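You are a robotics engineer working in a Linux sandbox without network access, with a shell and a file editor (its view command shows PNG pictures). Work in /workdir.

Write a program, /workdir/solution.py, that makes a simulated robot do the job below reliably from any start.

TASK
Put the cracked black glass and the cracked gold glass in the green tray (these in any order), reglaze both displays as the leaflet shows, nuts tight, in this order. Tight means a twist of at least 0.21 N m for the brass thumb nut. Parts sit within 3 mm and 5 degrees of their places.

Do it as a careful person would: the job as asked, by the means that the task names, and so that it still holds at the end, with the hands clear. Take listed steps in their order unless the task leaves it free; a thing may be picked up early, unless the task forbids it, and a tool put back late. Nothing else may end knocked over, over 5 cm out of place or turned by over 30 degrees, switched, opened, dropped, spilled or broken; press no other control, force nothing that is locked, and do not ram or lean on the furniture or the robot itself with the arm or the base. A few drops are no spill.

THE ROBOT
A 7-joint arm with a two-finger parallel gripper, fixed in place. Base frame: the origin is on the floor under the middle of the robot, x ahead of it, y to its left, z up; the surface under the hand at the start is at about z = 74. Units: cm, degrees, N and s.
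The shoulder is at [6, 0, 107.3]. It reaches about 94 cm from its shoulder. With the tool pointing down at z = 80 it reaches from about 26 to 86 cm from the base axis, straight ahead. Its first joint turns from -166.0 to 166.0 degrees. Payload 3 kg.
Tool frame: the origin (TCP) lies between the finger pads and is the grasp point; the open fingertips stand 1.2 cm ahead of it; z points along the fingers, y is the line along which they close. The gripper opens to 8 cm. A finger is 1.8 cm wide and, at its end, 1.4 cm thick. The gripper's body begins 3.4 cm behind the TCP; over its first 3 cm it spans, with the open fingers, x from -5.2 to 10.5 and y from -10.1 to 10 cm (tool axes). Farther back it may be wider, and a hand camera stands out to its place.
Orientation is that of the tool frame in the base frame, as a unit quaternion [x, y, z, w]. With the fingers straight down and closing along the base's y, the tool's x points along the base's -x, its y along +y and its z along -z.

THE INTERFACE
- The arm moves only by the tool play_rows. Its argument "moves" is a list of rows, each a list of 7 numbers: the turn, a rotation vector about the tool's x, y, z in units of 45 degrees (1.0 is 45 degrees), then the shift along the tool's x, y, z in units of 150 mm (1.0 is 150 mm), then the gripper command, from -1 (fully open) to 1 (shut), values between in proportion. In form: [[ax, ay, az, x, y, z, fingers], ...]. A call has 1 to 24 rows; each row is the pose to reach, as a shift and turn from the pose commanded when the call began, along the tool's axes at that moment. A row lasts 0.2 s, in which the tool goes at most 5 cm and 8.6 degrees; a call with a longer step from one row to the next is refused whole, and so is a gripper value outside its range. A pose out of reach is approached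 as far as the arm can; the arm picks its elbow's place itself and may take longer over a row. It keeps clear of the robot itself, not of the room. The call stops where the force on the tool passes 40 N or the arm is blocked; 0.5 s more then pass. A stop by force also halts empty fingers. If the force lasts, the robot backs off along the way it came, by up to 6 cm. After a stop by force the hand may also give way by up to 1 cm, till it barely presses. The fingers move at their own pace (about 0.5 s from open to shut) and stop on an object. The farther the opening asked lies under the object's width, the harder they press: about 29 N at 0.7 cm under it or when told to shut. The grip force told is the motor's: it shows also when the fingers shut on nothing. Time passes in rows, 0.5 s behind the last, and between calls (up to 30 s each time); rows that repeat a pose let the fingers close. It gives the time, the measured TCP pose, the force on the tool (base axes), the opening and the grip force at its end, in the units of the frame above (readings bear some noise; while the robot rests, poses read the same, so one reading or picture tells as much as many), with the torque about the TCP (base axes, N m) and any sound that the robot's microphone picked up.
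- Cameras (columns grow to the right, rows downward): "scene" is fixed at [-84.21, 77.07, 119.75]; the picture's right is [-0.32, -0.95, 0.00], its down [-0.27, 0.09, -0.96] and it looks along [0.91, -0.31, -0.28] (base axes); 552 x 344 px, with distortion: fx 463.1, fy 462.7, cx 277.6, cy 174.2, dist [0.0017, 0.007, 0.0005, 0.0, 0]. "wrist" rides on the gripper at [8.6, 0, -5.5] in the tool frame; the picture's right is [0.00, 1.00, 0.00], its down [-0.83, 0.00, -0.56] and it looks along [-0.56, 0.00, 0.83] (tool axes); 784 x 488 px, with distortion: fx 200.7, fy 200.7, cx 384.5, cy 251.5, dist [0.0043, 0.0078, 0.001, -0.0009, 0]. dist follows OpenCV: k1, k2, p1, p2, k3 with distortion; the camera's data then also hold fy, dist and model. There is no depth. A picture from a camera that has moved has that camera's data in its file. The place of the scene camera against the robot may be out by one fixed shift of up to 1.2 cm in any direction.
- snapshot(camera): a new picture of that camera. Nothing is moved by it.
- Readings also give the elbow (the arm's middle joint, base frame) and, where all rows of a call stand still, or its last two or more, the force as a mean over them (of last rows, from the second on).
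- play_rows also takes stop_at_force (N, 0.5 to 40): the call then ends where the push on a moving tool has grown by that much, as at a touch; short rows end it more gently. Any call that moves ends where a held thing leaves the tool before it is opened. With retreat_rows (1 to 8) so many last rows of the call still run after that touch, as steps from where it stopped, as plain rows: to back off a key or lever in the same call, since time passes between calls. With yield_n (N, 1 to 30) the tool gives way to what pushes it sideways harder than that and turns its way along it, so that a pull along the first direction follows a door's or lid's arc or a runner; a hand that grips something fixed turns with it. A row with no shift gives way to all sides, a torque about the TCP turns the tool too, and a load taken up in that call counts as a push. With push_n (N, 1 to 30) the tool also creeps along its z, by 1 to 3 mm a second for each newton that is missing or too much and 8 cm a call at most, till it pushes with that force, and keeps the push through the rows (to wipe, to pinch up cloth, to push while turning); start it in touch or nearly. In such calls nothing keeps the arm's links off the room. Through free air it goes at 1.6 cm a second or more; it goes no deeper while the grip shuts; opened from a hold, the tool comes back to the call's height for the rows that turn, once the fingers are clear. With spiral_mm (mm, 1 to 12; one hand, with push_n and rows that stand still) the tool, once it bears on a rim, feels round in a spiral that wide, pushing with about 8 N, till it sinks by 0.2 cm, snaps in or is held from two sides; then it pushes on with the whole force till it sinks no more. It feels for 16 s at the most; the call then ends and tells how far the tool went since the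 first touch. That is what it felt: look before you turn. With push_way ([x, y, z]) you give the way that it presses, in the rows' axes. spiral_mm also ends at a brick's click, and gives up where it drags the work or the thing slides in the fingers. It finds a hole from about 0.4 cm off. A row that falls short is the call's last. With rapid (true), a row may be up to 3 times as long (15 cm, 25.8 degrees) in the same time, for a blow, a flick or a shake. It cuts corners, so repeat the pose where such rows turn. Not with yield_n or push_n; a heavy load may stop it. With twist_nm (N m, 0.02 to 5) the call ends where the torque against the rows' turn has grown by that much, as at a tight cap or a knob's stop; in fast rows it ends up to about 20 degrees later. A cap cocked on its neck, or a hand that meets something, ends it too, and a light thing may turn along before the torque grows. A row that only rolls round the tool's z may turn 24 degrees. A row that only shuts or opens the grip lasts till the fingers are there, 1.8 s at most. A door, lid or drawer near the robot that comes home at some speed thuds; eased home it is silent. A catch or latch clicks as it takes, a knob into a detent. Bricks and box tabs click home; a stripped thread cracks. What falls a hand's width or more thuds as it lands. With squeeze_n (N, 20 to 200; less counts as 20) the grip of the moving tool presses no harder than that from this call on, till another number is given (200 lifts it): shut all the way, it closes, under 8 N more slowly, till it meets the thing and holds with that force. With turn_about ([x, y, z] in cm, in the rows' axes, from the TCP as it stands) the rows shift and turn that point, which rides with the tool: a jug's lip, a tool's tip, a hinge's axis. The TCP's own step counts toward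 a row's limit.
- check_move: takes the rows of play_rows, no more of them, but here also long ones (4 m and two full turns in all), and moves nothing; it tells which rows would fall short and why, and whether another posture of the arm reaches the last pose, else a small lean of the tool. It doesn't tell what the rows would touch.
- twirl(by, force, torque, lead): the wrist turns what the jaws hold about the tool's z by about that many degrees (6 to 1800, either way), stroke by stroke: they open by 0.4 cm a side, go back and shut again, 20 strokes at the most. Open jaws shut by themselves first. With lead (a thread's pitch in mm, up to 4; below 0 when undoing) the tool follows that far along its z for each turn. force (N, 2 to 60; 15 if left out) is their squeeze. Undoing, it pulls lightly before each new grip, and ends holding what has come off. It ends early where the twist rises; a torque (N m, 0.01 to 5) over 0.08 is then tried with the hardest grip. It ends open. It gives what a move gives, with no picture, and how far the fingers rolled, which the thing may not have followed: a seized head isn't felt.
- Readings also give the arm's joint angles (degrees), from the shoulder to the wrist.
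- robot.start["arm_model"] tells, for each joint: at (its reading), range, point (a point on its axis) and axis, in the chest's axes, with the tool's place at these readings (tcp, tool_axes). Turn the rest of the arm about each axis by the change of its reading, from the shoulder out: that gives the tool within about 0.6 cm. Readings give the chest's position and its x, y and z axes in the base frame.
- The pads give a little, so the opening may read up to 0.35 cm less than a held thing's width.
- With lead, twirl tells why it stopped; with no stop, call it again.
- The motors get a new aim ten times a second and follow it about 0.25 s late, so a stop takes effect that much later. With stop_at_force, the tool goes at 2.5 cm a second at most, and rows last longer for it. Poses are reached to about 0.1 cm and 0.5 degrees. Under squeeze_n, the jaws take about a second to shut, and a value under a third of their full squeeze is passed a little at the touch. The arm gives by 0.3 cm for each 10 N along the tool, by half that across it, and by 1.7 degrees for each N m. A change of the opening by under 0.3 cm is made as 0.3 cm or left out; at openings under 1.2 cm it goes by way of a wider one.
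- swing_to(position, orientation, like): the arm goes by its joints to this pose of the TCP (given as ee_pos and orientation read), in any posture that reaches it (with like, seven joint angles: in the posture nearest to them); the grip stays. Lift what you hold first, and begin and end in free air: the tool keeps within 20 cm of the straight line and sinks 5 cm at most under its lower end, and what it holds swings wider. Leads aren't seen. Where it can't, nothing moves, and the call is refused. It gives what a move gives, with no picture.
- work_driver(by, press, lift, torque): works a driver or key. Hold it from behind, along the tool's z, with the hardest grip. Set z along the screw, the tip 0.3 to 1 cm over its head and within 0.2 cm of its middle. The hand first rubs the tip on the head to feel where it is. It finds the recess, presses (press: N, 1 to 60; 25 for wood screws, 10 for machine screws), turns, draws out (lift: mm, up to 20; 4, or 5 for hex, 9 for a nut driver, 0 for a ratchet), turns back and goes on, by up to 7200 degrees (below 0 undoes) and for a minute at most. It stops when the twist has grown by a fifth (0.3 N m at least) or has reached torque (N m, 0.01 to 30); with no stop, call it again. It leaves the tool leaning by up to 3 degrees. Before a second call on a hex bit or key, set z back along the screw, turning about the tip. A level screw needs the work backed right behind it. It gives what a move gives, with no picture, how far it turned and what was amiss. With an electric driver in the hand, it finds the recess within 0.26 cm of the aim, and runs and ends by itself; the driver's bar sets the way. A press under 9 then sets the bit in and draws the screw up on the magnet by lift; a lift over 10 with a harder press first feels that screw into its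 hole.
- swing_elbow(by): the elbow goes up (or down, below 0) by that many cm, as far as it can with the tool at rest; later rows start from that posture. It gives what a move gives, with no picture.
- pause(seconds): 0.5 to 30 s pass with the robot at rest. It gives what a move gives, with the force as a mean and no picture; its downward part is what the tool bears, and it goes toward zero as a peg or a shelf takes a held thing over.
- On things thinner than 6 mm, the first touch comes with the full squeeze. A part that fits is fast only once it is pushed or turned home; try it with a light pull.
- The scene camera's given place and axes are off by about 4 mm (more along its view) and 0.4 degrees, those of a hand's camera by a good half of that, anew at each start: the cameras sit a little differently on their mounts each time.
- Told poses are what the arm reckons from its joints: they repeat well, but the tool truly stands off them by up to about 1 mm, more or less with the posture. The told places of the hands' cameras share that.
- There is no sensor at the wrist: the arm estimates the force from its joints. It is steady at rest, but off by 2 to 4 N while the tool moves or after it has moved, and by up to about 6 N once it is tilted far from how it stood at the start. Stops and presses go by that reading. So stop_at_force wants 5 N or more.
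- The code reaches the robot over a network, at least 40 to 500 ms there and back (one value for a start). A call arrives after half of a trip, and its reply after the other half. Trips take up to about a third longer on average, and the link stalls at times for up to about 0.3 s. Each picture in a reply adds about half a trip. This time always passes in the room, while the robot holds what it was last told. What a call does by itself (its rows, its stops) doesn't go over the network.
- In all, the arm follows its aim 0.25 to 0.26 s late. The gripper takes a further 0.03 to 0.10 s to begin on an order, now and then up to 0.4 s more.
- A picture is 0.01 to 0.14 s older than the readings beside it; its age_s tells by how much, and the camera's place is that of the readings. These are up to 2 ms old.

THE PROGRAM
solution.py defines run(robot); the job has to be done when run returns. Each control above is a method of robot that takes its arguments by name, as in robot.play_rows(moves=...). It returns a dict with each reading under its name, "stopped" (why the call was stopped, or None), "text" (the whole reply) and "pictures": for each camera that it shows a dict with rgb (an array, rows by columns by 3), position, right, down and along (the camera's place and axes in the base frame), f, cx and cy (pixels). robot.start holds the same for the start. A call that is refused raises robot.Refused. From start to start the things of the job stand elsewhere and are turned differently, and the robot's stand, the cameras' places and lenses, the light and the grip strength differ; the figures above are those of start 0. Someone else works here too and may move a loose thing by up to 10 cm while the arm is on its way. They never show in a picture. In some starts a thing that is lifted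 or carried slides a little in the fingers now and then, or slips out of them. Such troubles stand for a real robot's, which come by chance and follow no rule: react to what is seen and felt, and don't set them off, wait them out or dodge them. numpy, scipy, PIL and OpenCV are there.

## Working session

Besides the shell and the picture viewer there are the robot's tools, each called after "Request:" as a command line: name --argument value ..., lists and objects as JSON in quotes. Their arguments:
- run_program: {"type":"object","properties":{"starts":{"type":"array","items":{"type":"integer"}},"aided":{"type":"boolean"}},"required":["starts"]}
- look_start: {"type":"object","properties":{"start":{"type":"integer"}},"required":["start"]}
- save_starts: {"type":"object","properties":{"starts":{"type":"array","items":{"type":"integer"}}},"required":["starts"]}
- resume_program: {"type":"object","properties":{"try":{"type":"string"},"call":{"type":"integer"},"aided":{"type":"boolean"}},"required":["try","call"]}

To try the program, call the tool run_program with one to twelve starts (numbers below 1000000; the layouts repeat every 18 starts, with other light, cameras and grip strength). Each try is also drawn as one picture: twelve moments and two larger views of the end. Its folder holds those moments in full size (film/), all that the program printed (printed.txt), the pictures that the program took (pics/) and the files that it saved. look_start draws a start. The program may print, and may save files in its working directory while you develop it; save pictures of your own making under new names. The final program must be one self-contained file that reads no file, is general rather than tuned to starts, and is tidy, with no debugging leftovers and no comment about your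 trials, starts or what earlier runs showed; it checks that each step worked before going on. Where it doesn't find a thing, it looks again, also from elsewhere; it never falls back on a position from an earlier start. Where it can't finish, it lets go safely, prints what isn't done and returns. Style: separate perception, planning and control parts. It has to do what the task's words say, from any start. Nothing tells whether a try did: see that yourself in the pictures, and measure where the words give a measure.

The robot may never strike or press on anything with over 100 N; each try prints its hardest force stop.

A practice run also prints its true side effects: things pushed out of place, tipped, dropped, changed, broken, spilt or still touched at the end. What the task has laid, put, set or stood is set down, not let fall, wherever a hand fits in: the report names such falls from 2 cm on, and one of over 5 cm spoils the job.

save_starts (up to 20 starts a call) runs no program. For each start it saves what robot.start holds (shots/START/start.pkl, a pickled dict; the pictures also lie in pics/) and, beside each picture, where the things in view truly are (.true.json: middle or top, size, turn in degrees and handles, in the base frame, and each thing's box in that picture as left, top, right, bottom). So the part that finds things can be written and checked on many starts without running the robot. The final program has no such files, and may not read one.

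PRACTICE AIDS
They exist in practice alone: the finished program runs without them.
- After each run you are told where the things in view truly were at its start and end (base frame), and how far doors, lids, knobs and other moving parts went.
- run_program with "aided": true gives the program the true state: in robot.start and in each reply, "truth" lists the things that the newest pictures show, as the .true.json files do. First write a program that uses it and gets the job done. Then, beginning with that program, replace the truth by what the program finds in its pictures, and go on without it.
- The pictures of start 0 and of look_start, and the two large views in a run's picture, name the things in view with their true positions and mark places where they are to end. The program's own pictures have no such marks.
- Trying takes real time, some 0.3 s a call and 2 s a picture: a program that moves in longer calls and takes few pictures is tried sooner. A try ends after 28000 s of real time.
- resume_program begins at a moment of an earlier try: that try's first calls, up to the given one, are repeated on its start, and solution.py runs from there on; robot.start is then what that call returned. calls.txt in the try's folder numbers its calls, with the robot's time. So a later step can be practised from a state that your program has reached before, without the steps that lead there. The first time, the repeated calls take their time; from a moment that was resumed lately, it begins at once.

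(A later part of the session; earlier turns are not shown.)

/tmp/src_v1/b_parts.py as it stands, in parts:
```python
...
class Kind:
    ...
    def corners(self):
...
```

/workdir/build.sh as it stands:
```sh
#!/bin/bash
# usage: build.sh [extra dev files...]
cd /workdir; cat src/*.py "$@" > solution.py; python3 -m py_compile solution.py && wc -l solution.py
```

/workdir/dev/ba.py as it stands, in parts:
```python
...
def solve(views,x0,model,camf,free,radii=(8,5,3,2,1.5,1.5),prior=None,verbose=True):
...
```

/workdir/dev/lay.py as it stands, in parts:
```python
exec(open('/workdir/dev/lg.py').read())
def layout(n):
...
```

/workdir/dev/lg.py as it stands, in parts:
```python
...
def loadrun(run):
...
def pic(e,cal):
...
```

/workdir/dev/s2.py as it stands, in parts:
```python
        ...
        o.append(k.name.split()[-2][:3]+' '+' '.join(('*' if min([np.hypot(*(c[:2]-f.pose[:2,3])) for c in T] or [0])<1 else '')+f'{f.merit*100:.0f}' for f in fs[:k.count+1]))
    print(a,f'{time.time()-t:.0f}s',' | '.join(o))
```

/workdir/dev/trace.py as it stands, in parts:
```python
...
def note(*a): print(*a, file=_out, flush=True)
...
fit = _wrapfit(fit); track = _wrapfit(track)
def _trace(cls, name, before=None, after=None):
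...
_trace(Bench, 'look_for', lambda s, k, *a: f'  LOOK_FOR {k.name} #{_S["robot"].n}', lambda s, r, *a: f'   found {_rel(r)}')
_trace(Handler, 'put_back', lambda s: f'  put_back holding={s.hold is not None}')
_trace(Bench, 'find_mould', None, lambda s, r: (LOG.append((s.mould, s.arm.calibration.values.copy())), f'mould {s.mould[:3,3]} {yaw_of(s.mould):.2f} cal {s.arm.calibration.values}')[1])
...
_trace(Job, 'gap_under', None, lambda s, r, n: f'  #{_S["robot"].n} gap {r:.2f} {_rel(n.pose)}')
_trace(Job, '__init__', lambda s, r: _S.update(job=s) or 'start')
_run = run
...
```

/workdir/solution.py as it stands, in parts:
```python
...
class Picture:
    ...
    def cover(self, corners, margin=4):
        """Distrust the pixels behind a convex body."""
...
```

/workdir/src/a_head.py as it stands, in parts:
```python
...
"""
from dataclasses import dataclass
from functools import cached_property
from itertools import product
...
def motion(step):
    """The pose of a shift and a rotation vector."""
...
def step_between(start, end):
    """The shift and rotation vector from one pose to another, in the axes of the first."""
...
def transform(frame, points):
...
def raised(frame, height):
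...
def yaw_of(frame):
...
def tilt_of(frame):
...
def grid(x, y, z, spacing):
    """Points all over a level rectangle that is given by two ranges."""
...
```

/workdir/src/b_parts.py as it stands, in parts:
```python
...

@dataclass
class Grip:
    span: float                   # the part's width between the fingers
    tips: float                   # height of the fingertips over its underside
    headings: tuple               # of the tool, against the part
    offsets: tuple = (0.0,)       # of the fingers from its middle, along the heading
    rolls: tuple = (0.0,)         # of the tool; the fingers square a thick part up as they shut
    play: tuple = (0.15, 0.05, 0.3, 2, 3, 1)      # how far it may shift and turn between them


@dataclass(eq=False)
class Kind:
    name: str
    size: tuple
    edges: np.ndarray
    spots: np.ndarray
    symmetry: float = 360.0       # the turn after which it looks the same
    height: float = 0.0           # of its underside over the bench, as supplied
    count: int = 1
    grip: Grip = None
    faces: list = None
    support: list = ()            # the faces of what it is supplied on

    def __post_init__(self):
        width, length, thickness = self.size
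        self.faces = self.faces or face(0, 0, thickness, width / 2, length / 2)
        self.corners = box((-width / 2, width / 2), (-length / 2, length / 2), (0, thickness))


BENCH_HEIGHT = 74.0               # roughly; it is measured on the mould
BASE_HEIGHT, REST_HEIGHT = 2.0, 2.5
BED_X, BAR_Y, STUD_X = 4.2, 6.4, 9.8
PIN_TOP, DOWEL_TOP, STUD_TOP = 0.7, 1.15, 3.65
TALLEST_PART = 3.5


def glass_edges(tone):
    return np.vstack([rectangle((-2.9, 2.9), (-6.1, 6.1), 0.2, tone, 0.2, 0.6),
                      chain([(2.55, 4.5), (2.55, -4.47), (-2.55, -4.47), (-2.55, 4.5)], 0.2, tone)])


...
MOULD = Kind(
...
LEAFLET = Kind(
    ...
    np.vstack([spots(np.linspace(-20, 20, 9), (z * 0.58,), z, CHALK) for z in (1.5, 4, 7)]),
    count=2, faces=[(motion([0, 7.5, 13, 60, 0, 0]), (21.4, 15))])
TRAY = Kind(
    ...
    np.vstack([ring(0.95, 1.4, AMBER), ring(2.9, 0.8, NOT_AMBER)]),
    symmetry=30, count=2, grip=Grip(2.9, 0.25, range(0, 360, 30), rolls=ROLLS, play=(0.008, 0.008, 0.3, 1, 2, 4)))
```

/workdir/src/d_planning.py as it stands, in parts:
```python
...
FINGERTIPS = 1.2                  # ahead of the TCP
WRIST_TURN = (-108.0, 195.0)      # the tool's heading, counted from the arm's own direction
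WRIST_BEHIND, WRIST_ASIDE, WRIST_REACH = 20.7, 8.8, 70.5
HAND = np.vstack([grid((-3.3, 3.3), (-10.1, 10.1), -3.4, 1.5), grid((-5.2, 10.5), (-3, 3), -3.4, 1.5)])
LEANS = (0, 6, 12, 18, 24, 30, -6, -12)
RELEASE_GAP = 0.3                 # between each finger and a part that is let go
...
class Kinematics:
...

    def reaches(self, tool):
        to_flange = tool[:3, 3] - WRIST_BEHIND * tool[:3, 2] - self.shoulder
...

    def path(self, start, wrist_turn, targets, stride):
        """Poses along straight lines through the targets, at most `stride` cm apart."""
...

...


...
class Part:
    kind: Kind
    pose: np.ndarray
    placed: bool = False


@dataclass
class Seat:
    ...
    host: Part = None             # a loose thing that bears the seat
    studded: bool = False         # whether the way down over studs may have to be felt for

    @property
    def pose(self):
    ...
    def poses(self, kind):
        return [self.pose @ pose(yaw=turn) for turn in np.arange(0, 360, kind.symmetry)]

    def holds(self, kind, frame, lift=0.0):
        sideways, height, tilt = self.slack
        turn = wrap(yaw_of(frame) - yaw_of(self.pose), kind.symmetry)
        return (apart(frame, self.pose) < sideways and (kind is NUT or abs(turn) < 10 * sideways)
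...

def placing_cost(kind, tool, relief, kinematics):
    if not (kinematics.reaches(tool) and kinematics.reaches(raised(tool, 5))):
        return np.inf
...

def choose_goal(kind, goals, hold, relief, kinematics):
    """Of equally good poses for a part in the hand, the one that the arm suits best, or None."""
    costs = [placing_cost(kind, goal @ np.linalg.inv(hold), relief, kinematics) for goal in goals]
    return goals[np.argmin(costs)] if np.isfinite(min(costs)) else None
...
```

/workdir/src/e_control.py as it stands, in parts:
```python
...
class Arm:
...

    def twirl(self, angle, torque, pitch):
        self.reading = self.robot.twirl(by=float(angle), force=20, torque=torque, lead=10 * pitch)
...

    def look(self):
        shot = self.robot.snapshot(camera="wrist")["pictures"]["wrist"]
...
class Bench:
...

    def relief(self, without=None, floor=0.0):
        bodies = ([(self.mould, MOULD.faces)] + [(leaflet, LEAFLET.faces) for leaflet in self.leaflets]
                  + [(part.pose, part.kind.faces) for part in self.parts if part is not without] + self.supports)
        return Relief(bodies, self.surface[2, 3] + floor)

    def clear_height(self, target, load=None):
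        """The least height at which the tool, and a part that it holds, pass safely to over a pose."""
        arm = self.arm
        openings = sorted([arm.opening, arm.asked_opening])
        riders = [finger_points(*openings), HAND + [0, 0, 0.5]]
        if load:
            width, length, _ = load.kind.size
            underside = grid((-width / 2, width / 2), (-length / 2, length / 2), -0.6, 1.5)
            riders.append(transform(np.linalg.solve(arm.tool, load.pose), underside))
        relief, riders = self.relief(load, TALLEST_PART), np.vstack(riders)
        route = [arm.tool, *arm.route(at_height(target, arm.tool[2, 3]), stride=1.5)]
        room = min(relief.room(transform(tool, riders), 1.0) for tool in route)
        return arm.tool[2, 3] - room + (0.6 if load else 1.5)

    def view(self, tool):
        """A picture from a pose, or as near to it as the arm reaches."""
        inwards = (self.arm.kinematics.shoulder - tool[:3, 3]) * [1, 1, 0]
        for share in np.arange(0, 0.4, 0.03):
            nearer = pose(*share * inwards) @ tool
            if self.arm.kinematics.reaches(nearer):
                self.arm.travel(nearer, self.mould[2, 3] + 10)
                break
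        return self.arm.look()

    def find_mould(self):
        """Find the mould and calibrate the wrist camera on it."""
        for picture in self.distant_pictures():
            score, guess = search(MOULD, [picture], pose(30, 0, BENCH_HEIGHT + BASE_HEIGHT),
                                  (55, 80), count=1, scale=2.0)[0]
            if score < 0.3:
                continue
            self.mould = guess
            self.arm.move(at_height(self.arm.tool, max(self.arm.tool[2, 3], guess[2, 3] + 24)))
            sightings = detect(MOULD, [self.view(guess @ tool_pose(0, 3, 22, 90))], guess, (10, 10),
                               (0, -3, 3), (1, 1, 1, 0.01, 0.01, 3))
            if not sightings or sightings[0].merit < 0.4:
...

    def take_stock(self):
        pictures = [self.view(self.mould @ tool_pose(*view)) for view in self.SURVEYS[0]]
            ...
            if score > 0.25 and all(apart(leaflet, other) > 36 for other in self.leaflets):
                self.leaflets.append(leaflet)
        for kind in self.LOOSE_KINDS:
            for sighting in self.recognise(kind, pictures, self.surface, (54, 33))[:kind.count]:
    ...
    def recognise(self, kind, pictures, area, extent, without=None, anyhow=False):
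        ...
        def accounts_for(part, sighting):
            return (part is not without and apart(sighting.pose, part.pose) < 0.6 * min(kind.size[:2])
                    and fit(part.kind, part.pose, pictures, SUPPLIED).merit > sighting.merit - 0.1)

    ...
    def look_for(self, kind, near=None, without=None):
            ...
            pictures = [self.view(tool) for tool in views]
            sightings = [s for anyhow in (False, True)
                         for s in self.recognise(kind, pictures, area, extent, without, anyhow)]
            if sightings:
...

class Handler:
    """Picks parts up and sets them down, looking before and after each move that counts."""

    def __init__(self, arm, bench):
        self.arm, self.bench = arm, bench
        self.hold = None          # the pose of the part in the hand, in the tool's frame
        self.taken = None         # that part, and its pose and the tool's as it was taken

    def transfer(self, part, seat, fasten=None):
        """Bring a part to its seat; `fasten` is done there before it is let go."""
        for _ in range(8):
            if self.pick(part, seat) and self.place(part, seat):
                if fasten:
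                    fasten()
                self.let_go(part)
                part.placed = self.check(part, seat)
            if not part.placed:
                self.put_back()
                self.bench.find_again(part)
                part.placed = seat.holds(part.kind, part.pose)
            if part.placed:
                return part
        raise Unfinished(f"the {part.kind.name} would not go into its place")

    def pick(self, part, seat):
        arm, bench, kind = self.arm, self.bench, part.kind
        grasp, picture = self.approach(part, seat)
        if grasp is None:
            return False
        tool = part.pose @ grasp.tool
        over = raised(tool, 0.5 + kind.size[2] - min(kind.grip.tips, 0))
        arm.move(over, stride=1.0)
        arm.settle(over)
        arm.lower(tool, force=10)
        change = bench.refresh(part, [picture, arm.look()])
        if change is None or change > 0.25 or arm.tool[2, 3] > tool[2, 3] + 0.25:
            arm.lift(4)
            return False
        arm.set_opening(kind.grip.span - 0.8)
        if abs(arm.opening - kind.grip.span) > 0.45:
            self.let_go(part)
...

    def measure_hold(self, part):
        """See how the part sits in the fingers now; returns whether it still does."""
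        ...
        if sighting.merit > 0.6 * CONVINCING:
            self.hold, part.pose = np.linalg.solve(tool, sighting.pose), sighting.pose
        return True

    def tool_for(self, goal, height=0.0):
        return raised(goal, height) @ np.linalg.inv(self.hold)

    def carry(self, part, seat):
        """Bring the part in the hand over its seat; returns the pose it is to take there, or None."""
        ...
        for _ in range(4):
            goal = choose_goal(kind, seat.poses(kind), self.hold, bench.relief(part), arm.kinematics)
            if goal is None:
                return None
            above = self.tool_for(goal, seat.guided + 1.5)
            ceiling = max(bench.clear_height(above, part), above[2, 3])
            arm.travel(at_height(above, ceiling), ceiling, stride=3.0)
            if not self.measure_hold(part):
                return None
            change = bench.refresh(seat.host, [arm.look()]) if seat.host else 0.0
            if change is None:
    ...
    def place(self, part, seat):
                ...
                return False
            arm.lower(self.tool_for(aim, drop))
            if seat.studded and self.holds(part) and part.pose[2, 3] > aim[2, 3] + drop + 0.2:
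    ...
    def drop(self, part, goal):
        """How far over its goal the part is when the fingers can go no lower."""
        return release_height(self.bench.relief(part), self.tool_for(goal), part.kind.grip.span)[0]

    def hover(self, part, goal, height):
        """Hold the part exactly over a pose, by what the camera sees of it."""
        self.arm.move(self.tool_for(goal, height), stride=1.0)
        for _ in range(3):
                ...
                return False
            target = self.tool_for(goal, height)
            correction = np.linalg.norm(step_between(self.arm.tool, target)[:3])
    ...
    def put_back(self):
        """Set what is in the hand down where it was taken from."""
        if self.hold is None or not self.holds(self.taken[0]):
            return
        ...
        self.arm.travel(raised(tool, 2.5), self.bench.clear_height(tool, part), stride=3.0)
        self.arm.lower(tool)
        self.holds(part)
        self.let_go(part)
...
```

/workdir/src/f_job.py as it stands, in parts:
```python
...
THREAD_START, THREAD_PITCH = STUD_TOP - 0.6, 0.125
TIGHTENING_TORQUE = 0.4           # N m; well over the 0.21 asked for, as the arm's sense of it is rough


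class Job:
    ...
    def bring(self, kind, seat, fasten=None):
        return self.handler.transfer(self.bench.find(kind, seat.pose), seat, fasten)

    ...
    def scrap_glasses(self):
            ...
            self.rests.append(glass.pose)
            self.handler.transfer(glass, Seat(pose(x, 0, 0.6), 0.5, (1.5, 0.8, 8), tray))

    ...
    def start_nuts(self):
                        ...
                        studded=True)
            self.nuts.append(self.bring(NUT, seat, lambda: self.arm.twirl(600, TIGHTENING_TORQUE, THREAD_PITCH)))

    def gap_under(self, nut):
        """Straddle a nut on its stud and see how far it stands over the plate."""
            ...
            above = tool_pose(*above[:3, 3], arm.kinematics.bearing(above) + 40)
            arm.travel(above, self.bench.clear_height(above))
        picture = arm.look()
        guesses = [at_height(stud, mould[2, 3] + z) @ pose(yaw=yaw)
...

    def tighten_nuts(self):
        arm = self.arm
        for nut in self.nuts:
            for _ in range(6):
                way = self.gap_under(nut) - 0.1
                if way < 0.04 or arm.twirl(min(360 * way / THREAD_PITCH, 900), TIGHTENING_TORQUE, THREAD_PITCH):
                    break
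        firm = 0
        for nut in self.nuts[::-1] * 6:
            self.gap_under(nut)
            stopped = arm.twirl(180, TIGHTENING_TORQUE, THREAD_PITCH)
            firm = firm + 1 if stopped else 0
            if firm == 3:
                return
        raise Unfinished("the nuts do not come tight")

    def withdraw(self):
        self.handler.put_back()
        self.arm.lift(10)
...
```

View /tmp/a.png

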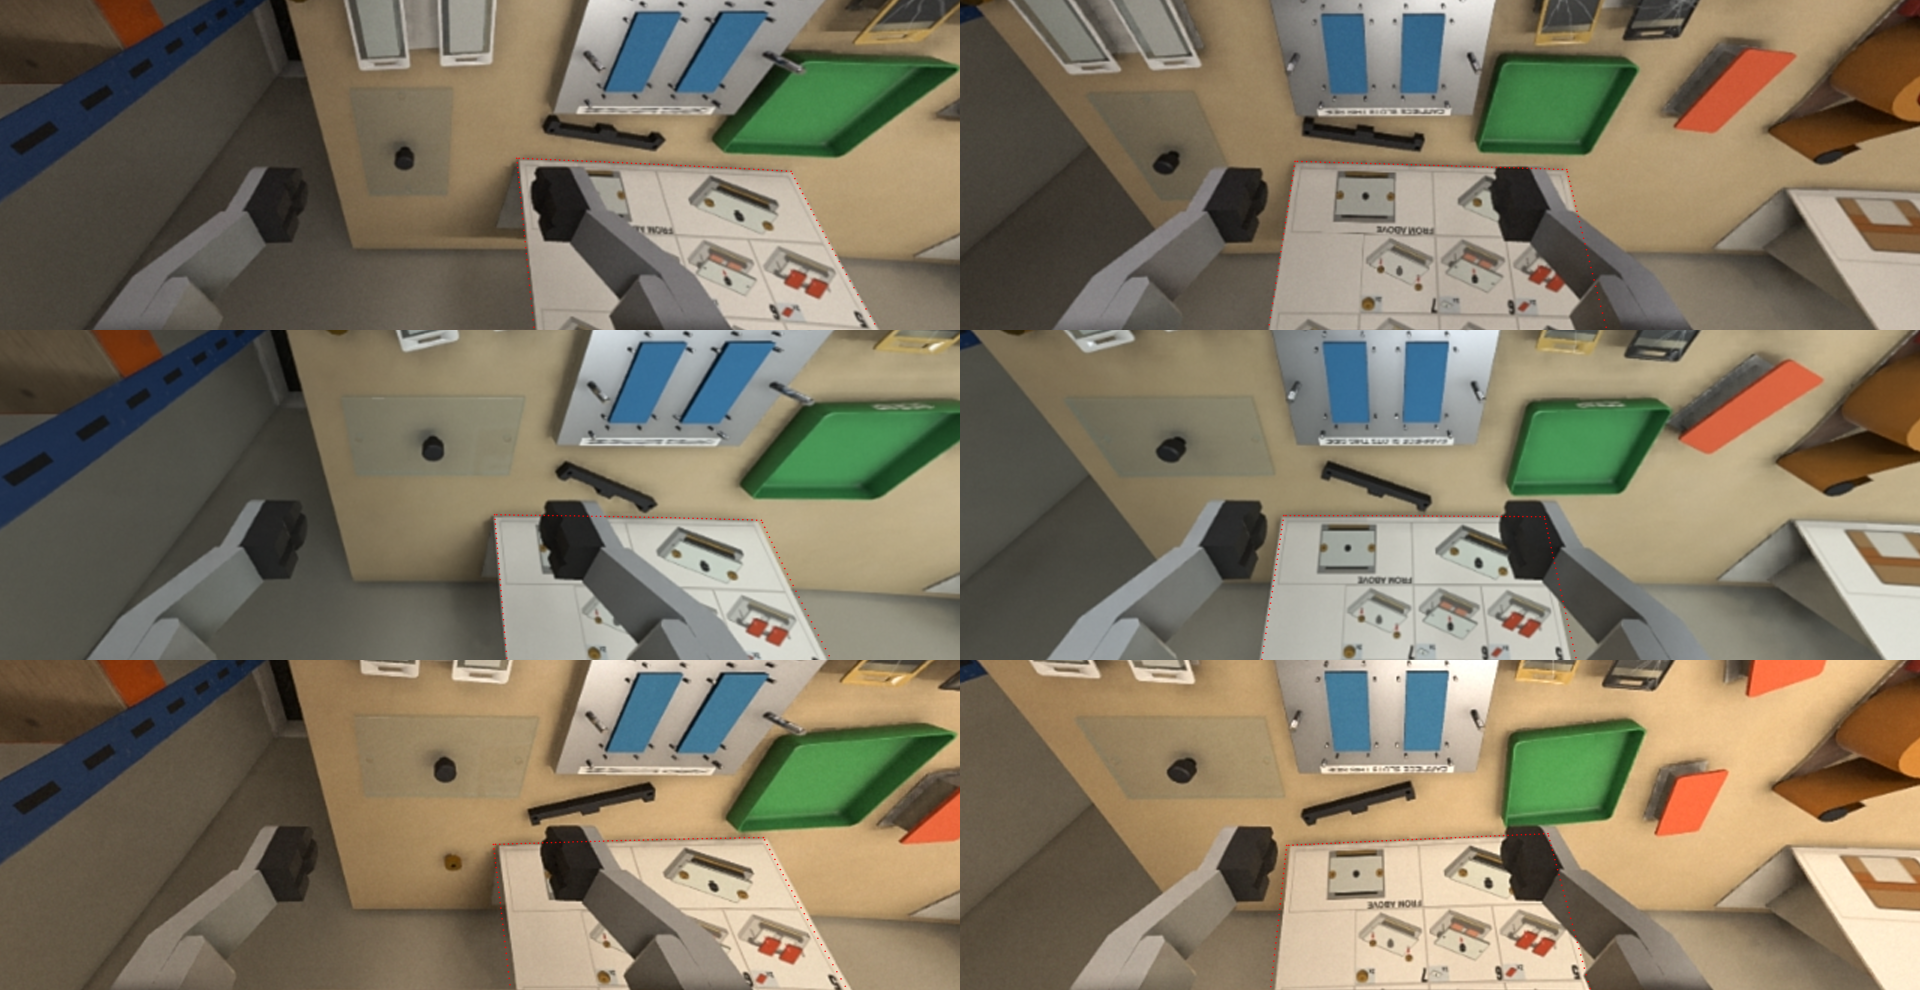

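```bash
cd /workdir && cat > dev/sub.py <<'EOF'
def sub(path, *pairs):
    s=open('/workdir/'+path).read()
    for a,b in pairs:
        if isinstance(a,tuple):
            i=s.index(a[0]); j=s.index(a[1],i) if a[1] else len(s); assert s.count(a[0])==1,(path,a); s=s[:i]+b+s[j:]; continue
        assert s.count(a)==1,(path,a,s.count(a))
        s=s.replace(a,b)
    open('/workdir/'+path,'w').write(s)
EOF
python3 - <<'EOF'
exec(open('/workdir/dev/sub.py').read())
sub('src/b_parts.py',("motion([0, 7.5, 13, 60, 0, 0])","motion([0, 7.3, 13, 60, 0, 0])"))
sub('src/a_head.py',("from dataclasses import dataclass\n","from dataclasses import dataclass, field\n"))
sub('src/d_planning.py',
("""    pose: np.ndarray
    placed: bool = False
""","""    pose: np.ndarray
    hold: np.ndarray = None       # its pose in the tool's frame, while it is in the hand
    placed: bool = False
    misses: list = field(default_factory=list)    # tool poses at which it could not be taken
"""),
("""    studded: bool = False         # whether the way down over studs may have to be felt for
""","""    studded: bool = False         # whether the way down over studs may have to be felt for
    symmetry: float = 360.0       # the turn after which any part lies as well in it
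"""),
("np.arange(0, 360, kind.symmetry)]","np.arange(0, 360, min(kind.symmetry, self.symmetry))]"),
("yaw_of(self.pose), kind.symmetry)","yaw_of(self.pose), min(kind.symmetry, self.symmetry))"),
(("@dataclass\nclass Grasp:","def placing_cost"),'''@dataclass
class Grasp:
    tool: np.ndarray              # in the part's frame
    opening: float                # of the fingers on their way down
    roll: float                   # by which the fingers will turn the part as they shut


def awkwardness(tool, centre, kinematics):
    """A cost for a wrist near its stops, and for a hand far out from where the bench is known to be free."""
    overhang = np.linalg.norm(transform(tool, HAND) - centre, axis=1).max()
    return abs(kinematics.wrist_turn(tool) - 20) / 60 + 0.5 * max(overhang - 30, 0)


def plan_grasp(part, goals, relief, centre, kinematics):
    """The best way to hold a part both where it lies and at one of the goals, or None.

    The fingers go as deep as there is room for, so that a part may slide in them and still be held.
    For a thin part they bear lightly on what it lies on.
    """
    kind, best, least = part.kind, None, np.inf
    grip, thickness = kind.grip, kind.size[2]
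    clearance = min(0.15, thickness - 0.4)
    for roll, lean, offset, heading in product(grip.rolls, LEANS, grip.offsets, grip.headings):
        cost = (1.5 if lean < 0 else 1.0) * abs(lean) + 1.5 * abs(roll) + abs(offset) - 0.4 * offset
        if cost >= least:
            continue
        tool = (part.pose @ pose(yaw=heading) @ tool_pose(offset, 0, grip.tips, 0, lean)
                @ motion([0, 0, 0, roll, 0, 0]) @ pose(z=-FINGERTIPS))
        cost += awkwardness(tool, centre, kinematics)
        cost += 10 * sum(np.linalg.norm(step_between(miss, tool)) < 4 for miss in part.misses)
        if cost >= least or not (kinematics.reaches(tool) and kinematics.reaches(raised(tool, 6))):
            continue
        span = grip.span + thickness * abs(np.sin(np.radians(roll)))
        options = [(*shortfall(relief, tool, span, gap, clearance), gap) for gap in (0.7, 0.45, 0.25)]
        rise, crowding, gap = min(options, key=lambda option: option[1] - 5 * option[2])
        if grip.tips + rise - clearance - 0.9 * abs(np.sin(np.radians(lean))) > 0.6 * thickness:
            continue
        cost += crowding + 5 * (0.7 - gap)
        grasp = Grasp(np.linalg.solve(part.pose, raised(tool, rise)), span + 2 * gap, roll)
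        squared = grasp.tool @ motion([0, 0, 0, -roll, 0, 0])
        for goal in goals:
            total = cost + placing_cost(kind, goal @ squared, relief, kinematics) if cost < least else np.inf
            if total < least:
                best, least = grasp, total
    return best


'''))
sub('src/e_control.py',
(("    def twirl(self","    def look(self)"),'''    def twirl(self, angle, squeeze, torque, pitch):
        self.reading = self.robot.twirl(by=float(angle), force=squeeze, torque=torque, lead=10 * pitch)
        self.asked_opening = self.opening
        return self.reading["stopped"]

    def resists_turning(self, squeeze):
        """Turn a many-sided thing; returns whether it stays while the jaws ride up over its corners."""
        start, opening, readings = self.tool, self.asked_opening, []
        self.asked_opening = 0.0
        self.play([start] * 8, squeeze_n=squeeze)
        for angle in range(5, 70, 5):
            readings.append(self.opening)
            self.play([start @ pose(yaw=angle)] * 3)
        self.set_opening(opening)
        self.move(start)
        return max(readings - np.minimum.accumulate(readings)) > 0.045

'''),
(("    def relief(self, without","    def find_mould"),'''    def relief(self, without=None, floor=0.0):
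        lying = [part for part in self.parts if part is not without and part.hold is None]
        bodies = ([(self.mould, MOULD.faces)] + [(leaflet, LEAFLET.faces) for leaflet in self.leaflets]
                  + [(part.pose, part.kind.faces) for part in lying] + self.supports)
        return Relief(bodies, self.surface[2, 3] + floor)

    @property
    def load(self):
        """The part in the hand, or None."""
        return next((part for part in self.parts if part.hold is not None), None)

    def go_to(self, target):
        """Bring the tool to a pose, over all that lies on the way, and no higher than that takes."""
        arm, load = self.arm, self.load
        riders = [finger_points(*sorted([arm.opening, arm.asked_opening])), HAND + [0, 0, 0.5]]
        if load:
            width, length, _ = load.kind.size
            riders.append(transform(load.hold, grid((-width / 2, width / 2), (-length / 2, length / 2), -0.6, 1.5)))
        relief, riders = self.relief(floor=TALLEST_PART), np.vstack(riders)
        route = [arm.tool, *arm.route(at_height(target, arm.tool[2, 3]), stride=1.5)]
        room = min(relief.room(transform(tool, riders), 1.0) for tool in route)
        return arm.travel(target, arm.tool[2, 3] - room + (0.6 if load else 1.5), 3.0 if load else 4.5)

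    def look(self):
        """A picture in which what the hand holds is disregarded."""
        picture, load = self.arm.look(), self.load
        if load:
            picture.cover(transform(self.arm.tool @ load.hold, load.kind.corners))
        return picture

    def view(self, tool):
        """A picture from a pose, or as near to it as the arm reaches."""
        inwards = (self.arm.kinematics.shoulder - tool[:3, 3]) * [1, 1, 0]
        for share in np.arange(0, 0.4, 0.03):
            nearer = pose(*share * inwards) @ tool
            if self.arm.kinematics.reaches(nearer):
                self.go_to(nearer)
                break
        return self.look()

'''),
("""                self.leaflets.append(leaflet)
""","""                self.leaflets.append(fit(LEAFLET, leaflet, pictures, (0.01, 0.5, 0.01, 0.01, 0.01, 2)).pose)
"""),
("""                    and fit(part.kind, part.pose, pictures, SUPPLIED).merit > sighting.merit - 0.1)""",
"""                    and (part.kind is kind
                         or fit(part.kind, part.pose, pictures, SUPPLIED).merit > sighting.merit - 0.1))"""),
("""            sightings = [s for anyhow in (False, True)
""","""            sightings = [s for anyhow in sorted({False, kind.grip is not None})
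"""),
(("class Handler:","    def measure_hold"),'''class Handler:
    """Picks parts up and sets them down, looking before and after each move that counts."""

    def __init__(self, arm, bench):
        self.arm, self.bench = arm, bench
        self.taken_at = None      # the pose of the part in the hand, and the tool's, as it was taken

    def transfer(self, part, seat, fasten=None):
        """Bring a part to its seat; `fasten` is done there before it is let go."""
        for _ in range(8):
            if self.pick(part, seat) and self.place(part, seat):
                if fasten:
                    fasten()
                self.let_go(part)
                part.placed = self.check(part, seat)
            if not part.placed:
                self.put_back()
                self.bench.find_again(part)
                part.placed = seat.holds(part.kind, part.pose)
            if part.placed:
                return part
        raise Unfinished(f"the {part.kind.name} would not go into its place")

    def pick(self, part, seat):
        arm, bench, grip = self.arm, self.bench, part.kind.grip
        grasp, picture = self.approach(part, seat)
        if grasp is None:
            return False
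        tool = part.pose @ grasp.tool
        over = raised(tool, 0.5 + part.kind.size[2] - min(grip.tips, 0))
        if not (arm.move(over, stride=1.0) or arm.settle(over)):
            arm.lower(tool, force=10)
        change = bench.refresh(part, [picture, arm.look()])
        if change is None or change > 0.35 or arm.tool[2, 3] > tool[2, 3] + 0.45:
            part.misses.append(tool)
            arm.lift(4)
            return False
        arm.set_opening(grip.span - 0.8)
        if abs(arm.opening - grip.span) > 0.45:
            part.misses.append(tool)
            self.let_go(part)
            return False
        if bench.lies_as_supplied(part):
            bench.supports.append((part.pose, part.kind.support))
        self.taken_at = part.pose, arm.tool
        contact = arm.tool @ pose(z=0.8)
        part.hold = pose(z=0.8) @ motion([0, 0, 0, grasp.roll, 0, 0]) @ np.linalg.solve(contact, part.pose)
        part.hold[1, 3] = 0.0
        arm.lift(1)
        return self.holds(part)

    def approach(self, part, seat):
        """Bring the open fingers over a part; returns the grasp and the picture that confirms it."""
        arm, bench = self.arm, self.bench
        for _ in range(4):
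            grasp = self.plan(part, seat)
            arm.asked_opening = grasp.opening
            if bench.go_to(raised(part.pose @ grasp.tool, 3.5 - min(part.kind.grip.tips, 0))):
                part.misses.append(part.pose @ grasp.tool)
                break
            picture = arm.look()
            change = bench.refresh(part, [picture])
            if change is None:
                break
            if change < 0.3:
                return grasp, picture
        return None, None

    def plan(self, part, seat):
        grasp = plan_grasp(part, seat.poses(part.kind), self.bench.relief(part),
                           self.bench.mould[:3, 3], self.arm.kinematics)
        if grasp is None:
            raise Unfinished(f"the {part.kind.name} lies where the hand cannot take it")
        return grasp

    def holds(self, part):
        """Whether the part is still between the fingers; if not, it is taken to lie under them."""
        if part.hold is not None:
            part.pose = self.arm.tool @ part.hold
        if self.arm.opening < part.kind.grip.span - 0.5:
            part.hold = None
        return part.hold is not None

'''),
("self.hold, part.pose = np.linalg.solve(tool, sighting.pose), sighting.pose","part.hold, part.pose = np.linalg.solve(tool, sighting.pose), sighting.pose"),
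("""    def tool_for(self, goal, height=0.0):
        return raised(goal, height) @ np.linalg.inv(self.hold)

""",""),
("""            goal = choose_goal(kind, seat.poses(kind), self.hold, bench.relief(part), arm.kinematics)""",
"""            goal = choose_goal(part, seat.poses(kind), bench.relief(), arm.kinematics)"""),
("""            above = self.tool_for(goal, seat.guided + 1.5)
            ceiling = max(bench.clear_height(above, part), above[2, 3])
            arm.travel(at_height(above, ceiling), ceiling, stride=3.0)
""","""            bench.go_to(part.tool_for(goal, seat.guided + 1.8))
"""),
("bench.refresh(seat.host, [arm.look()])","bench.refresh(seat.host, [bench.look()])"),
("arm.lower(self.tool_for(aim, drop))","arm.lower(part.tool_for(aim, drop))"),
("release_height(self.bench.relief(part), self.tool_for(goal),","release_height(self.bench.relief(), part.tool_for(goal),"),
("self.arm.move(self.tool_for(goal, height)","self.arm.move(part.tool_for(goal, height)"),
("target = self.tool_for(goal, height)","target = part.tool_for(goal, height)"),
("""        self.hold = None
        self.arm.lift(4)""","""        part.hold = None
        self.arm.lift(4)"""),
(("        if self.hold is None or not self.holds(self.taken[0])","        self.arm.lower(tool)\n        self.holds"),'''        part = self.bench.load
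        if part is None or not self.holds(part):
            return
        origin, tool = self.taken_at
        shift = origin[:3, 3] - (tool @ part.hold)[:3, 3]
        tool = pose(*shift[:2]) @ tool
        self.bench.go_to(raised(tool, 2.5))
'''),
)
sub('src/d_planning.py',
("""    misses: list = field(default_factory=list)    # tool poses at which it could not be taken
""","""    misses: list = field(default_factory=list)    # tool poses at which it could not be taken

    def tool_for(self, goal, height=0.0):
        \"\"\"The pose of the tool that holds it this high over a goal.\"\"\"
        return raised(goal, height) @ np.linalg.inv(self.hold)
"""),
("def choose_goal(kind, goals, hold, relief, kinematics):","def choose_goal(part, goals, relief, kinematics):"),
("placing_cost(kind, goal @ np.linalg.inv(hold), relief, kinematics)","placing_cost(part.kind, part.tool_for(goal), relief, kinematics)"))
sub('src/f_job.py',
("TIGHTENING_TORQUE = 0.4           # N m; well over the 0.21 asked for, as the arm's sense of it is rough\n",
"""TIGHTENING_TORQUE = 0.35          # N m; well over the 0.21 asked for, as the arm's sense of it is rough
RUNNING_SQUEEZE = 20              # N
TIGHTENING_SQUEEZE = 32           # N; the jaws ride over a nut's corners at about 0.012 N m for each N
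"""),
("Seat(pose(x, 0, 0.6), 0.5, (1.5, 0.8, 8), tray)","Seat(pose(x, 0, 0.6), 2.0, (1.5, 0.8, 8), tray, symmetry=180)"),
("lambda: self.arm.twirl(600, TIGHTENING_TORQUE, THREAD_PITCH)))","lambda: self.turn_nut(600)))"),
("    def gap_under(self, nut):","""    def turn_nut(self, angle, squeeze=RUNNING_SQUEEZE):
        return self.arm.twirl(angle, squeeze, TIGHTENING_TORQUE, THREAD_PITCH)

    def gap_under(self, nut):"""),
("            arm.travel(above, self.bench.clear_height(above))\n","            self.bench.go_to(above)\n"),
(("    def tighten_nuts","    def withdraw"),'''    def tighten_nuts(self):
        """Run both nuts down to the plate, then tighten them by turns till neither gives any more."""
        for nut in self.nuts:
            for _ in range(6):
                way = self.gap_under(nut) - 0.05
                if way < 0.04 or self.turn_nut(min(360 * way / THREAD_PITCH, 900)):
                    break
        firm = 0
        for nut in self.nuts[::-1] * 9:
            self.gap_under(nut)
            self.turn_nut(150, TIGHTENING_SQUEEZE)
            self.gap_under(nut)
            firm = firm + 1 if self.arm.resists_turning(TIGHTENING_SQUEEZE) else 0
            if firm == 3:
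                return
        raise Unfinished("the nuts do not come tight")

'''))
sub('dev/trace.py',("holding={s.hold is not None}","holding={s.bench.load is not None}"),
("_trace(Job, '__init__'","""_rt = Arm.resists_turning
def _resists(arm, squeeze):
    seen = []; play = arm.play
    def spy(*a, **k): r = play(*a, **k); seen.append(f'{arm.reading["ft_torque"][2]*100:.0f}/{arm.opening*100-280:.0f}'); g.append(arm.reading['gripper_force']); return r
    g = []; arm.play = spy; r = _rt(arm, squeeze); del arm.play; note('  RESISTS', r, max(g), *seen); return r
Arm.resists_turning = _resists
_trace(Job, '__init__'"""))
EOF
./build.sh dev/trace.py; python3 -m pyflakes solution.py 2>/dev/null | head; grep -n "clear_height\|self.hold\b" src/*.py
```

```text
1450 solution.py
src/d_planning.py:120:        return raised(goal, height) @ np.linalg.inv(self.hold)
```

```bash
cd /workdir && sed -i 's/seat.guided + 1.8))/seat.guided + 2.0))/' src/e_control.py && cat > /tmp/p1.py <<'EOF'
exec(open('/workdir/dev/lg.py').read())
for r in sys.argv[1:]:
    M,cal,E=loadrun(r); S=[e for e in E if 'take_stock' in e['label']]; pics=[pic(e,cal) for e in S]
    class A: pass
    arm=A(); arm.kinematics=Kinematics.__new__(Kinematics); arm.kinematics.shoulder=np.array([6,0,107.3])
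    b=Bench(arm); b.mould=M; it=iter(pics); b.view=lambda t: next(it); t=time.time(); b.take_stock()
    print(r,[p.kind.name.split()[-2] for p in b.parts],f'{time.time()-t:.0f}s')
    tray=b.find(TRAY,M)
    for p in b.parts:
        k=p.kind
        if k is TRAY: continue
        seat={GOLD_GLASS:Seat(pose(1.5,0,.6),.5,host=tray,symmetry=180),BLACK_GLASS:Seat(pose(-1.5,0,.6),.5,host=tray,symmetry=180),NEW_GLASS:Seat(M@pose(4.2,0,.78),1),PAD:Seat(M@pose(4.2,0,.98),1),BAR:Seat(M@pose(0,6.4,0,180),1),PLATE:Seat(M@pose(z=1.45),1),NUT:Seat(M@pose(9.8,0,3.05),1)}[k]
        t=time.time(); g=plan_grasp(p,seat.poses(k),b.relief(p),M[:3,3],arm.kinematics)
        if g is None: print('  ',k.name,'NONE',time.time()-t); continue
        if 180-tilt_of(g.tool)>1: print('  ',k.name,f'h{heading_of(g.tool):.0f} {transform(g.tool,(0,0,1.2))} lean {180-tilt_of(g.tool):.0f} roll {g.roll} open {g.opening:.1f}',f'{time.time()-t:.2f}s')
EOF
python3 /tmp/p1.py 027_start13 027_start16 027_start6 027_start11 && ./build.sh dev/trace.py
```

```text
027_start13 ['green', 'white', 'white', 'press', 'press', 'gold', 'guide', 'guide', 'thumb', 'thumb', 'press', 'black'] 6s
   black guide bar h-0 [-0.    0.    0.87] lean 8 roll 8 open 4.0 0.04s
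027_start16 ['green', 'white', 'white', 'press', 'press', 'gold', 'guide', 'guide', 'thumb', 'thumb', 'press', 'black'] 6s
   black guide bar h180 [ 0.   -0.    0.56] lean 4 roll 4 open 3.9 0.01s
027_start6 ['green', 'white', 'white', 'press', 'press', 'gold', 'guide', 'guide', 'thumb', 'thumb', 'press', 'black'] 6s
   orange press pad h-90 [-0.  -4.6 -0.5] lean 6 roll 0.0 open 7.0 0.01s
   brass thumb nut h119 [0.   0.   1.08] lean 17 roll 12 open 4.6 0.09s
027_start11 ['green', 'white', 'white', 'press', 'press', 'gold', 'guide', 'guide', 'thumb', 'thumb', 'press', 'black'] 6s
   cracked gold glass h-90 [-0.  -3.7 -0.8] lean 6 roll 0.0 open 7.2 0.07s
   black guide bar h0 [-0.    0.    0.67] lean 8 roll 8 open 4.0 0.01s
1450 solution.py
```

```bash
cd /workdir && python3 - <<'EOF'
exec(open('/workdir/dev/sub.py').read())
sub('src/d_planning.py',
("1.5 * abs(roll) + abs(offset) - 0.4 * offset","1.5 * abs(roll) + 0.5 * offset ** 2 - 0.4 * offset"),
("""        span = grip.span + thickness * abs(np.sin(np.radians(roll)))
""","""        leaning, rolling = abs(np.sin(np.radians([lean, roll])))
        span = grip.span + thickness * rolling
"""),
("        if grip.tips + rise - clearance - 0.9 * abs(np.sin(np.radians(lean))) > 0.6 * thickness:",
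 "        if grip.tips + rise - clearance - 0.9 * leaning + span / 2 * rolling > 0.65 * thickness:"))
EOF
python3 /tmp/p1.py 027_start13 027_start16 027_start6 027_start11 027_start15 027_start10
```

```text
027_start13 ['green', 'white', 'white', 'press', 'press', 'gold', 'guide', 'guide', 'thumb', 'thumb', 'press', 'black'] 6s
   black guide bar h-0 [-0.    0.    0.87] lean 8 roll 8 open 4.0 0.04s
027_start16 ['green', 'white', 'white', 'press', 'press', 'gold', 'guide', 'guide', 'thumb', 'thumb', 'press', 'black'] 6s
   black guide bar h180 [ 0.   -0.    0.56] lean 4 roll 4 open 3.9 0.01s
027_start6 ['green', 'white', 'white', 'press', 'press', 'gold', 'guide', 'guide', 'thumb', 'thumb', 'press', 'black'] 7s
   orange press pad h-90 [-0.  -2.  -0.5] lean 12 roll 0.0 open 7.0 0.01s
   brass thumb nut NONE 0.08186626434326172
027_start11 ['green', 'white', 'white', 'press', 'press', 'gold', 'guide', 'guide', 'thumb', 'thumb', 'press', 'black'] 6s
   orange press pad h90 [-0.   2.  -0.5] lean 6 roll 0.0 open 7.0 0.01s
   cracked gold glass h-90 [-0.  -3.7 -0.8] lean 6 roll 0.0 open 7.2 0.08s
   black guide bar h0 [-0.    0.    0.67] lean 8 roll 8 open 4.0 0.01s
027_start15 ['green', 'white', 'white', 'press', 'press', 'gold', 'guide', 'guide', 'thumb', 'press', 'black'] 6s
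   orange press pad h-90 [ 0.  -2.  -0.5] lean 24 roll 0.0 open 7.0 0.01s
027_start10 ['green', 'white', 'white', 'press', 'press', 'gold', 'guide', 'guide', 'thumb', 'thumb', 'press', 'black'] 7s
   black guide bar h180 [ 0.  -0.   0.9] lean 4 roll 4 open 3.9 0.02s
```

```bash
cd /workdir && cat >> /tmp/p1.py <<'EOF'
    if len(sys.argv)==2:
        p=max((p for p in b.parts if p.kind is NUT),key=lambda p:np.linalg.norm(p.pose[:2,3])); K=arm.kinematics; R=b.relief(p)
        print(p.pose[:3,3],np.linalg.solve(M,p.pose)[:3,3],'bearing in mould',K.bearing(p.pose@POINTING_DOWN)-yaw_of(M),[np.linalg.solve(M,l)[:3,3] for l in b.leaflets])
        def dist(tool):
            f=tool[:3,3]-WRIST_BEHIND*tool[:3,2]-K.shoulder; a=f@tool[:3,2]; return np.hypot(a,np.sqrt(f@f-a*a)-WRIST_ASIDE)
        for h in range(0,360,15):
            o=[]
            for lean,roll in ((0,0),(6,0),(12,0),(18,0),(24,0),(30,0),(-12,0),(0,4),(0,8),(0,-4),(0,-8)):
                T=tool_pose(*p.pose[:2,3],p.pose[2,3]+.5,yaw_of(M)+h,lean)@motion([0,0,0,roll,0,0])@pose(z=-1.2)
                o.append(f'{dist(T):.1f}/{R.room(transform(T,HAND),.8):+.1f}')
            print(h,f'{K.wrist_turn(T):.0f}',*o)
EOF
python3 /tmp/p1.py 027_start6; python3 -c "
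import pickle,numpy as np;s=pickle.load(open('/workdir/shots/6/start.pkl','rb'));print(s['arm_model'])"
```

```text
027_start6 ['green', 'white', 'white', 'press', 'press', 'gold', 'guide', 'guide', 'thumb', 'thumb', 'press', 'black'] 6s
   orange press pad h-90 [-0.  -2.  -0.5] lean 12 roll 0.0 open 7.0 0.01s
   brass thumb nut NONE 0.08325695991516113
[73.35 48.84 74.08] [23.5  29.92 -1.99] bearing in mould 80.89149470791168 [array([-4.49, 24.89, -2.  ]), array([-85.  ,  25.84,  -2.  ])]
0 -81 75.2/-7.3 75.6/-6.2 76.0/-5.4 76.6/-4.4 77.2/-3.6 77.9/-2.3 74.7/-9.7 76.6/-8.1 78.1/-8.8 73.8/-6.6 72.5/-5.8
15 -65 75.2/-4.0 76.1/-3.5 77.1/-2.4 78.2/-2.0 79.4/-0.6 80.6/-0.3 73.6/-17.5 76.5/-4.7 77.9/-5.5 73.9/-3.2 72.7/-2.5
30 -50 75.2/-15.2 76.6/-14.2 78.1/-14.3 79.7/-14.6 81.3/+2.6 83.0/+1.9 72.7/-15.0 76.3/-16.3 77.5/-17.4 74.1/-13.9 73.1/-11.6
45 -34 75.2/-14.9 77.0/-13.9 78.9/-14.5 80.8/-15.1 82.9/-13.8 84.9/-14.4 72.0/-13.7 76.0/-16.0 76.9/-17.0 74.4/-12.2 73.6/-11.1
60 -19 75.2/-15.5 77.2/-16.5 79.4/-17.5 81.7/-16.3 84.0/-17.2 86.3/-18.1 71.5/-13.4 75.7/-16.4 76.3/-17.4 74.7/-14.4 74.3/-11.5
75 -4 75.2/-12.0 77.4/-13.1 79.7/-14.2 82.1/-15.3 84.5/-16.3 87.0/-17.3 71.3/-9.7 75.3/-12.9 75.6/-13.7 75.1/-11.1 75.0/-10.2
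90 11 75.2/-7.8 77.4/-9.0 79.7/-10.1 82.0/-11.2 84.4/-12.3 86.9/-13.3 71.3/-5.4 75.0/-8.5 74.8/-9.3 75.4/-7.1 75.7/-6.5
105 26 75.2/-4.6 77.2/-5.8 79.3/-6.9 81.5/-8.0 83.8/-9.1 86.1/-10.1 71.6/-2.3 74.6/-4.9 74.1/-5.3 75.8/-3.8 76.4/-3.4
120 41 75.2/-1.7 76.9/-2.8 78.7/-3.8 80.6/-4.9 82.6/-7.0 84.6/-7.9 72.1/+0.5 74.3/-1.9 73.5/-2.1 76.1/-1.6 77.1/-0.2
135 55 75.2/+1.3 76.5/+0.3 77.9/-6.6 79.4/-7.7 80.9/-8.7 82.5/-9.6 72.9/+2.8 74.1/+1.3 73.0/-4.1 76.4/+1.3 77.6/+3.1
150 70 75.2/+5.1 76.0/-2.7 76.9/-3.7 77.9/-6.3 78.9/-7.3 80.0/-8.1 73.9/+2.8 73.9/-1.4 72.7/-1.2 76.5/+4.4 78.0/+3.7
165 84 75.2/+5.1 75.4/+0.2 75.8/-2.6 76.2/-5.4 76.7/-8.2 77.3/-9.0 74.9/+2.8 73.8/+4.4 72.5/+1.6 76.6/+4.4 78.1/+3.7
180 99 75.2/+5.1 74.9/+4.5 74.7/-1.8 74.6/-8.7 74.6/-9.4 74.6/-10.2 76.0/+2.8 73.8/+4.4 72.5/+3.7 76.6/+4.4 78.1/+3.7
195 113 75.2/+5.1 74.4/-4.7 73.6/-17.5 73.0/-17.8 72.5/-18.2 72.2/-18.7 77.1/+2.8 73.9/+4.4 72.7/+3.7 76.5/+4.4 77.9/+3.7
210 128 75.2/-15.2 73.9/-15.0 72.7/-15.0 71.7/-15.5 70.8/-15.4 70.1/-15.6 78.1/-14.3 74.1/-13.9 73.1/-11.6 76.3/-16.3 77.5/-17.4
225 142 75.2/-14.9 73.5/-14.3 72.0/-13.7 70.7/-14.3 69.5/-13.7 68.6/-13.7 78.9/-14.5 74.4/-12.2 73.6/-11.1 76.0/-16.0 76.9/-17.0
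240 157 75.2/-15.5 73.3/-14.4 71.5/-13.4 70.0/-12.4 68.7/-11.4 67.6/-10.5 79.4/-17.5 74.7/-14.4 74.3/-11.5 75.7/-16.4 76.3/-17.4
255 172 75.2/-12.0 73.1/-10.9 71.3/-9.7 69.6/-8.6 68.3/-7.5 67.2/-6.5 79.7/-14.2 75.1/-11.1 75.0/-10.2 75.3/-12.9 75.6/-13.7
270 187 75.2/-7.8 73.2/-6.6 71.3/-5.4 69.7/-4.3 68.3/-3.1 67.2/-2.0 79.7/-10.1 75.4/-7.1 75.7/-6.5 75.0/-8.5 74.8/-9.3
285 202 75.2/-4.6 73.3/-3.5 71.6/-2.3 70.1/-0.7 68.8/+0.5 67.7/+1.6 79.3/-6.9 75.8/-3.8 76.4/-3.4 74.6/-4.9 74.1/-5.3
300 217 75.2/-15.9 73.6/-14.0 72.1/-11.1 70.9/-9.0 69.8/-6.8 68.8/+1.9 78.7/-19.3 76.1/-15.0 77.1/-15.1 74.3/-15.8 73.5/-15.7
315 -127 75.2/-15.3 74.0/-13.6 72.9/-10.3 72.0/-8.4 71.2/-5.1 70.5/-1.8 77.9/-19.9 76.4/-15.8 77.6/-16.2 74.1/-14.9 73.0/-15.8
330 -112 75.2/-15.4 74.5/-13.8 73.9/-12.2 73.4/-8.8 73.0/-5.4 72.7/-0.3 76.9/-18.4 76.5/-16.1 78.0/-16.7 73.9/-14.7 72.7/-14.1
345 -96 75.2/-11.7 75.0/-10.4 74.9/-9.0 74.9/-7.6 75.0/-6.3 75.2/-1.1 75.8/-14.4 76.6/-12.5 78.1/-13.2 73.8/-11.0 72.5/-10.2
{'at': [69.05, -24.51, 18.14, 142.04, 8.44, 61.75, 81.66], 'range': [[-164.0, 164.0], [-99.0, 99.0], [-164.0, 164.0], [6.0, 174.0], [-164.0, 164.0], [-33.0, 179.0], [-209.0, 119.0]], 'point': [[6.0, 0.0, 0.0], [6.0, 0.0, 0.0], [1.31, -12.24, 28.75], [1.47, -4.66, 32.0], [5.76, 32.78, 20.95], [5.76, 32.78, 20.95], [7.04, 41.47, 10.23]], 'axis': [[0.0, 0.0, 1.0], [-0.9339, 0.3576, 0.0], [-0.1483, -0.3874, 0.9099], [-0.9888, 0.0753, -0.1291], [0.1284, 0.8706, -0.4749], [-0.9893, 0.1459, 0.0001], [-0.0003, -0.0017, -1.0]], 'slides': [False, False, False, False, False, False, False], 'tcp': [7.04, 41.45, 0.23], 'tool_axes': [[-1.0, 0.0009, 0.0003], [0.0009, 1.0, -0.0017], [-0.0003, -0.0017, -1.0]]}
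```

```bash
cd /workdir && python3 - <<'EOF'
exec(open('/workdir/dev/sub.py').read())
sub('src/d_planning.py',
("WRIST_TURN = (-108.0, 195.0) ","WRIST_TURN = (-108.0, 203.0) "),
("20.7, 8.8, 70.5","20.7, 8.8, 71.2"),
("LEANS = (0, 6, 12, 18, 24, 30, -6, -12)","LEANS = (0, 6, 12, 18, 24, 30, -6, -12, -18)"),
(("    def reaches(self, tool):","    def path("),'''    def slack(self, tool):
        """How many cm the arm could stretch or fold farther; below 0 if a pose is out of reach."""
        to_flange = tool[:3, 3] - WRIST_BEHIND * tool[:3, 2] - self.shoulder
        axial = to_flange @ tool[:3, 2]
        radial = np.sqrt(to_flange @ to_flange - axial ** 2) - WRIST_ASIDE
        return min(WRIST_REACH - np.hypot(axial, radial), radial - 15)

    def reaches(self, tool):
        return self.slack(tool) > 0 and WRIST_TURN[0] < self.wrist_turn(tool) < WRIST_TURN[1]

    def strain(self, tool):
        """A cost for a pose near the arm's limits; infinite if it, or the way down to it, is out of reach."""
        if not (self.reaches(tool) and self.reaches(raised(tool, 6))):
            return np.inf
        turn = self.wrist_turn(tool)
        return abs(turn - 20) / 60 + 0.5 * max(turn - 185, 0) + 8 * max(1.0 - self.slack(tool), 0)

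'''),
(("def awkwardness","def plan_grasp"),'''def overhang(tool, centre):
    """A cost for a hand that is far out from where the bench is known to be free."""
    return 0.5 * max(np.linalg.norm(transform(tool, HAND) - centre, axis=1).max() - 30, 0)


'''),
("        cost += awkwardness(tool, centre, kinematics)\n","        cost += kinematics.strain(tool) + overhang(tool, centre)\n"),
("        if cost >= least or not (kinematics.reaches(tool) and kinematics.reaches(raised(tool, 6))):\n","        if cost >= least:\n"),
(("    if not (kinematics.reaches(tool) and kinematics.reaches(raised(tool, 5))):","\n\ndef choose_goal"),
"    return release_height(relief, tool, kind.grip.span)[1] + kinematics.strain(tool)\n"),
)
sub('src/b_parts.py',("range(0, 360, 30)","range(0, 360, 15)"))
sub('src/e_control.py',
('''    def transfer(self, part, seat, fasten=None):
        """Bring a part to its seat; `fasten` is done there before it is let go."""
''','''    def transfer(self, part, seat):
        """Bring a part to its seat, from wherever it lies or falls."""
'''),("""                if fasten:
                    fasten()
""",""))
sub('src/f_job.py',("seat, fasten=None):","seat):"),("seat, fasten)","seat)"),("self.bring(NUT, seat, lambda: self.turn_nut(600))","self.bring(NUT, seat)"),
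("            for _ in range(6):\n                way","            for _ in range(8):\n                way"))
EOF
python3 /tmp/p1.py 027_start13 027_start6 027_start11 027_start15;  ./build.sh dev/trace.py
```

```text
027_start13 ['green', 'white', 'white', 'press', 'press', 'gold', 'guide', 'guide', 'thumb', 'thumb', 'press', 'black'] 6s
   black guide bar h-0 [-0.    0.    0.87] lean 8 roll 8 open 4.0 0.04s
027_start6 ['green', 'white', 'white', 'press', 'press', 'gold', 'guide', 'guide', 'thumb', 'thumb', 'press', 'black'] 6s
   orange press pad h-90 [-0.  -2.  -0.5] lean 12 roll 0.0 open 7.0 0.01s
   brass thumb nut h90 [0.   0.   0.42] lean 18 roll 0 open 4.3 0.14s
027_start11 ['green', 'white', 'white', 'press', 'press', 'gold', 'guide', 'guide', 'thumb', 'thumb', 'press', 'black'] 6s
   orange press pad h90 [-0.   2.  -0.5] lean 6 roll 0.0 open 7.0 0.01s
   cracked gold glass h-90 [-0.  -3.7 -0.8] lean 6 roll 0.0 open 7.2 0.14s
   black guide bar h-0 [-0.    0.    0.43] lean 4 roll 4 open 3.9 0.01s
   cracked black glass h90 [ 0.   2.8 -0.8] lean 6 roll 0.0 open 7.2 0.10s
027_start15 ['green', 'white', 'white', 'press', 'press', 'gold', 'guide', 'guide', 'thumb', 'press', 'black'] 6s
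   orange press pad h-90 [ 0.  -2.  -0.5] lean 24 roll 0.0 open 7.0 0.02s
1456 solution.py
```

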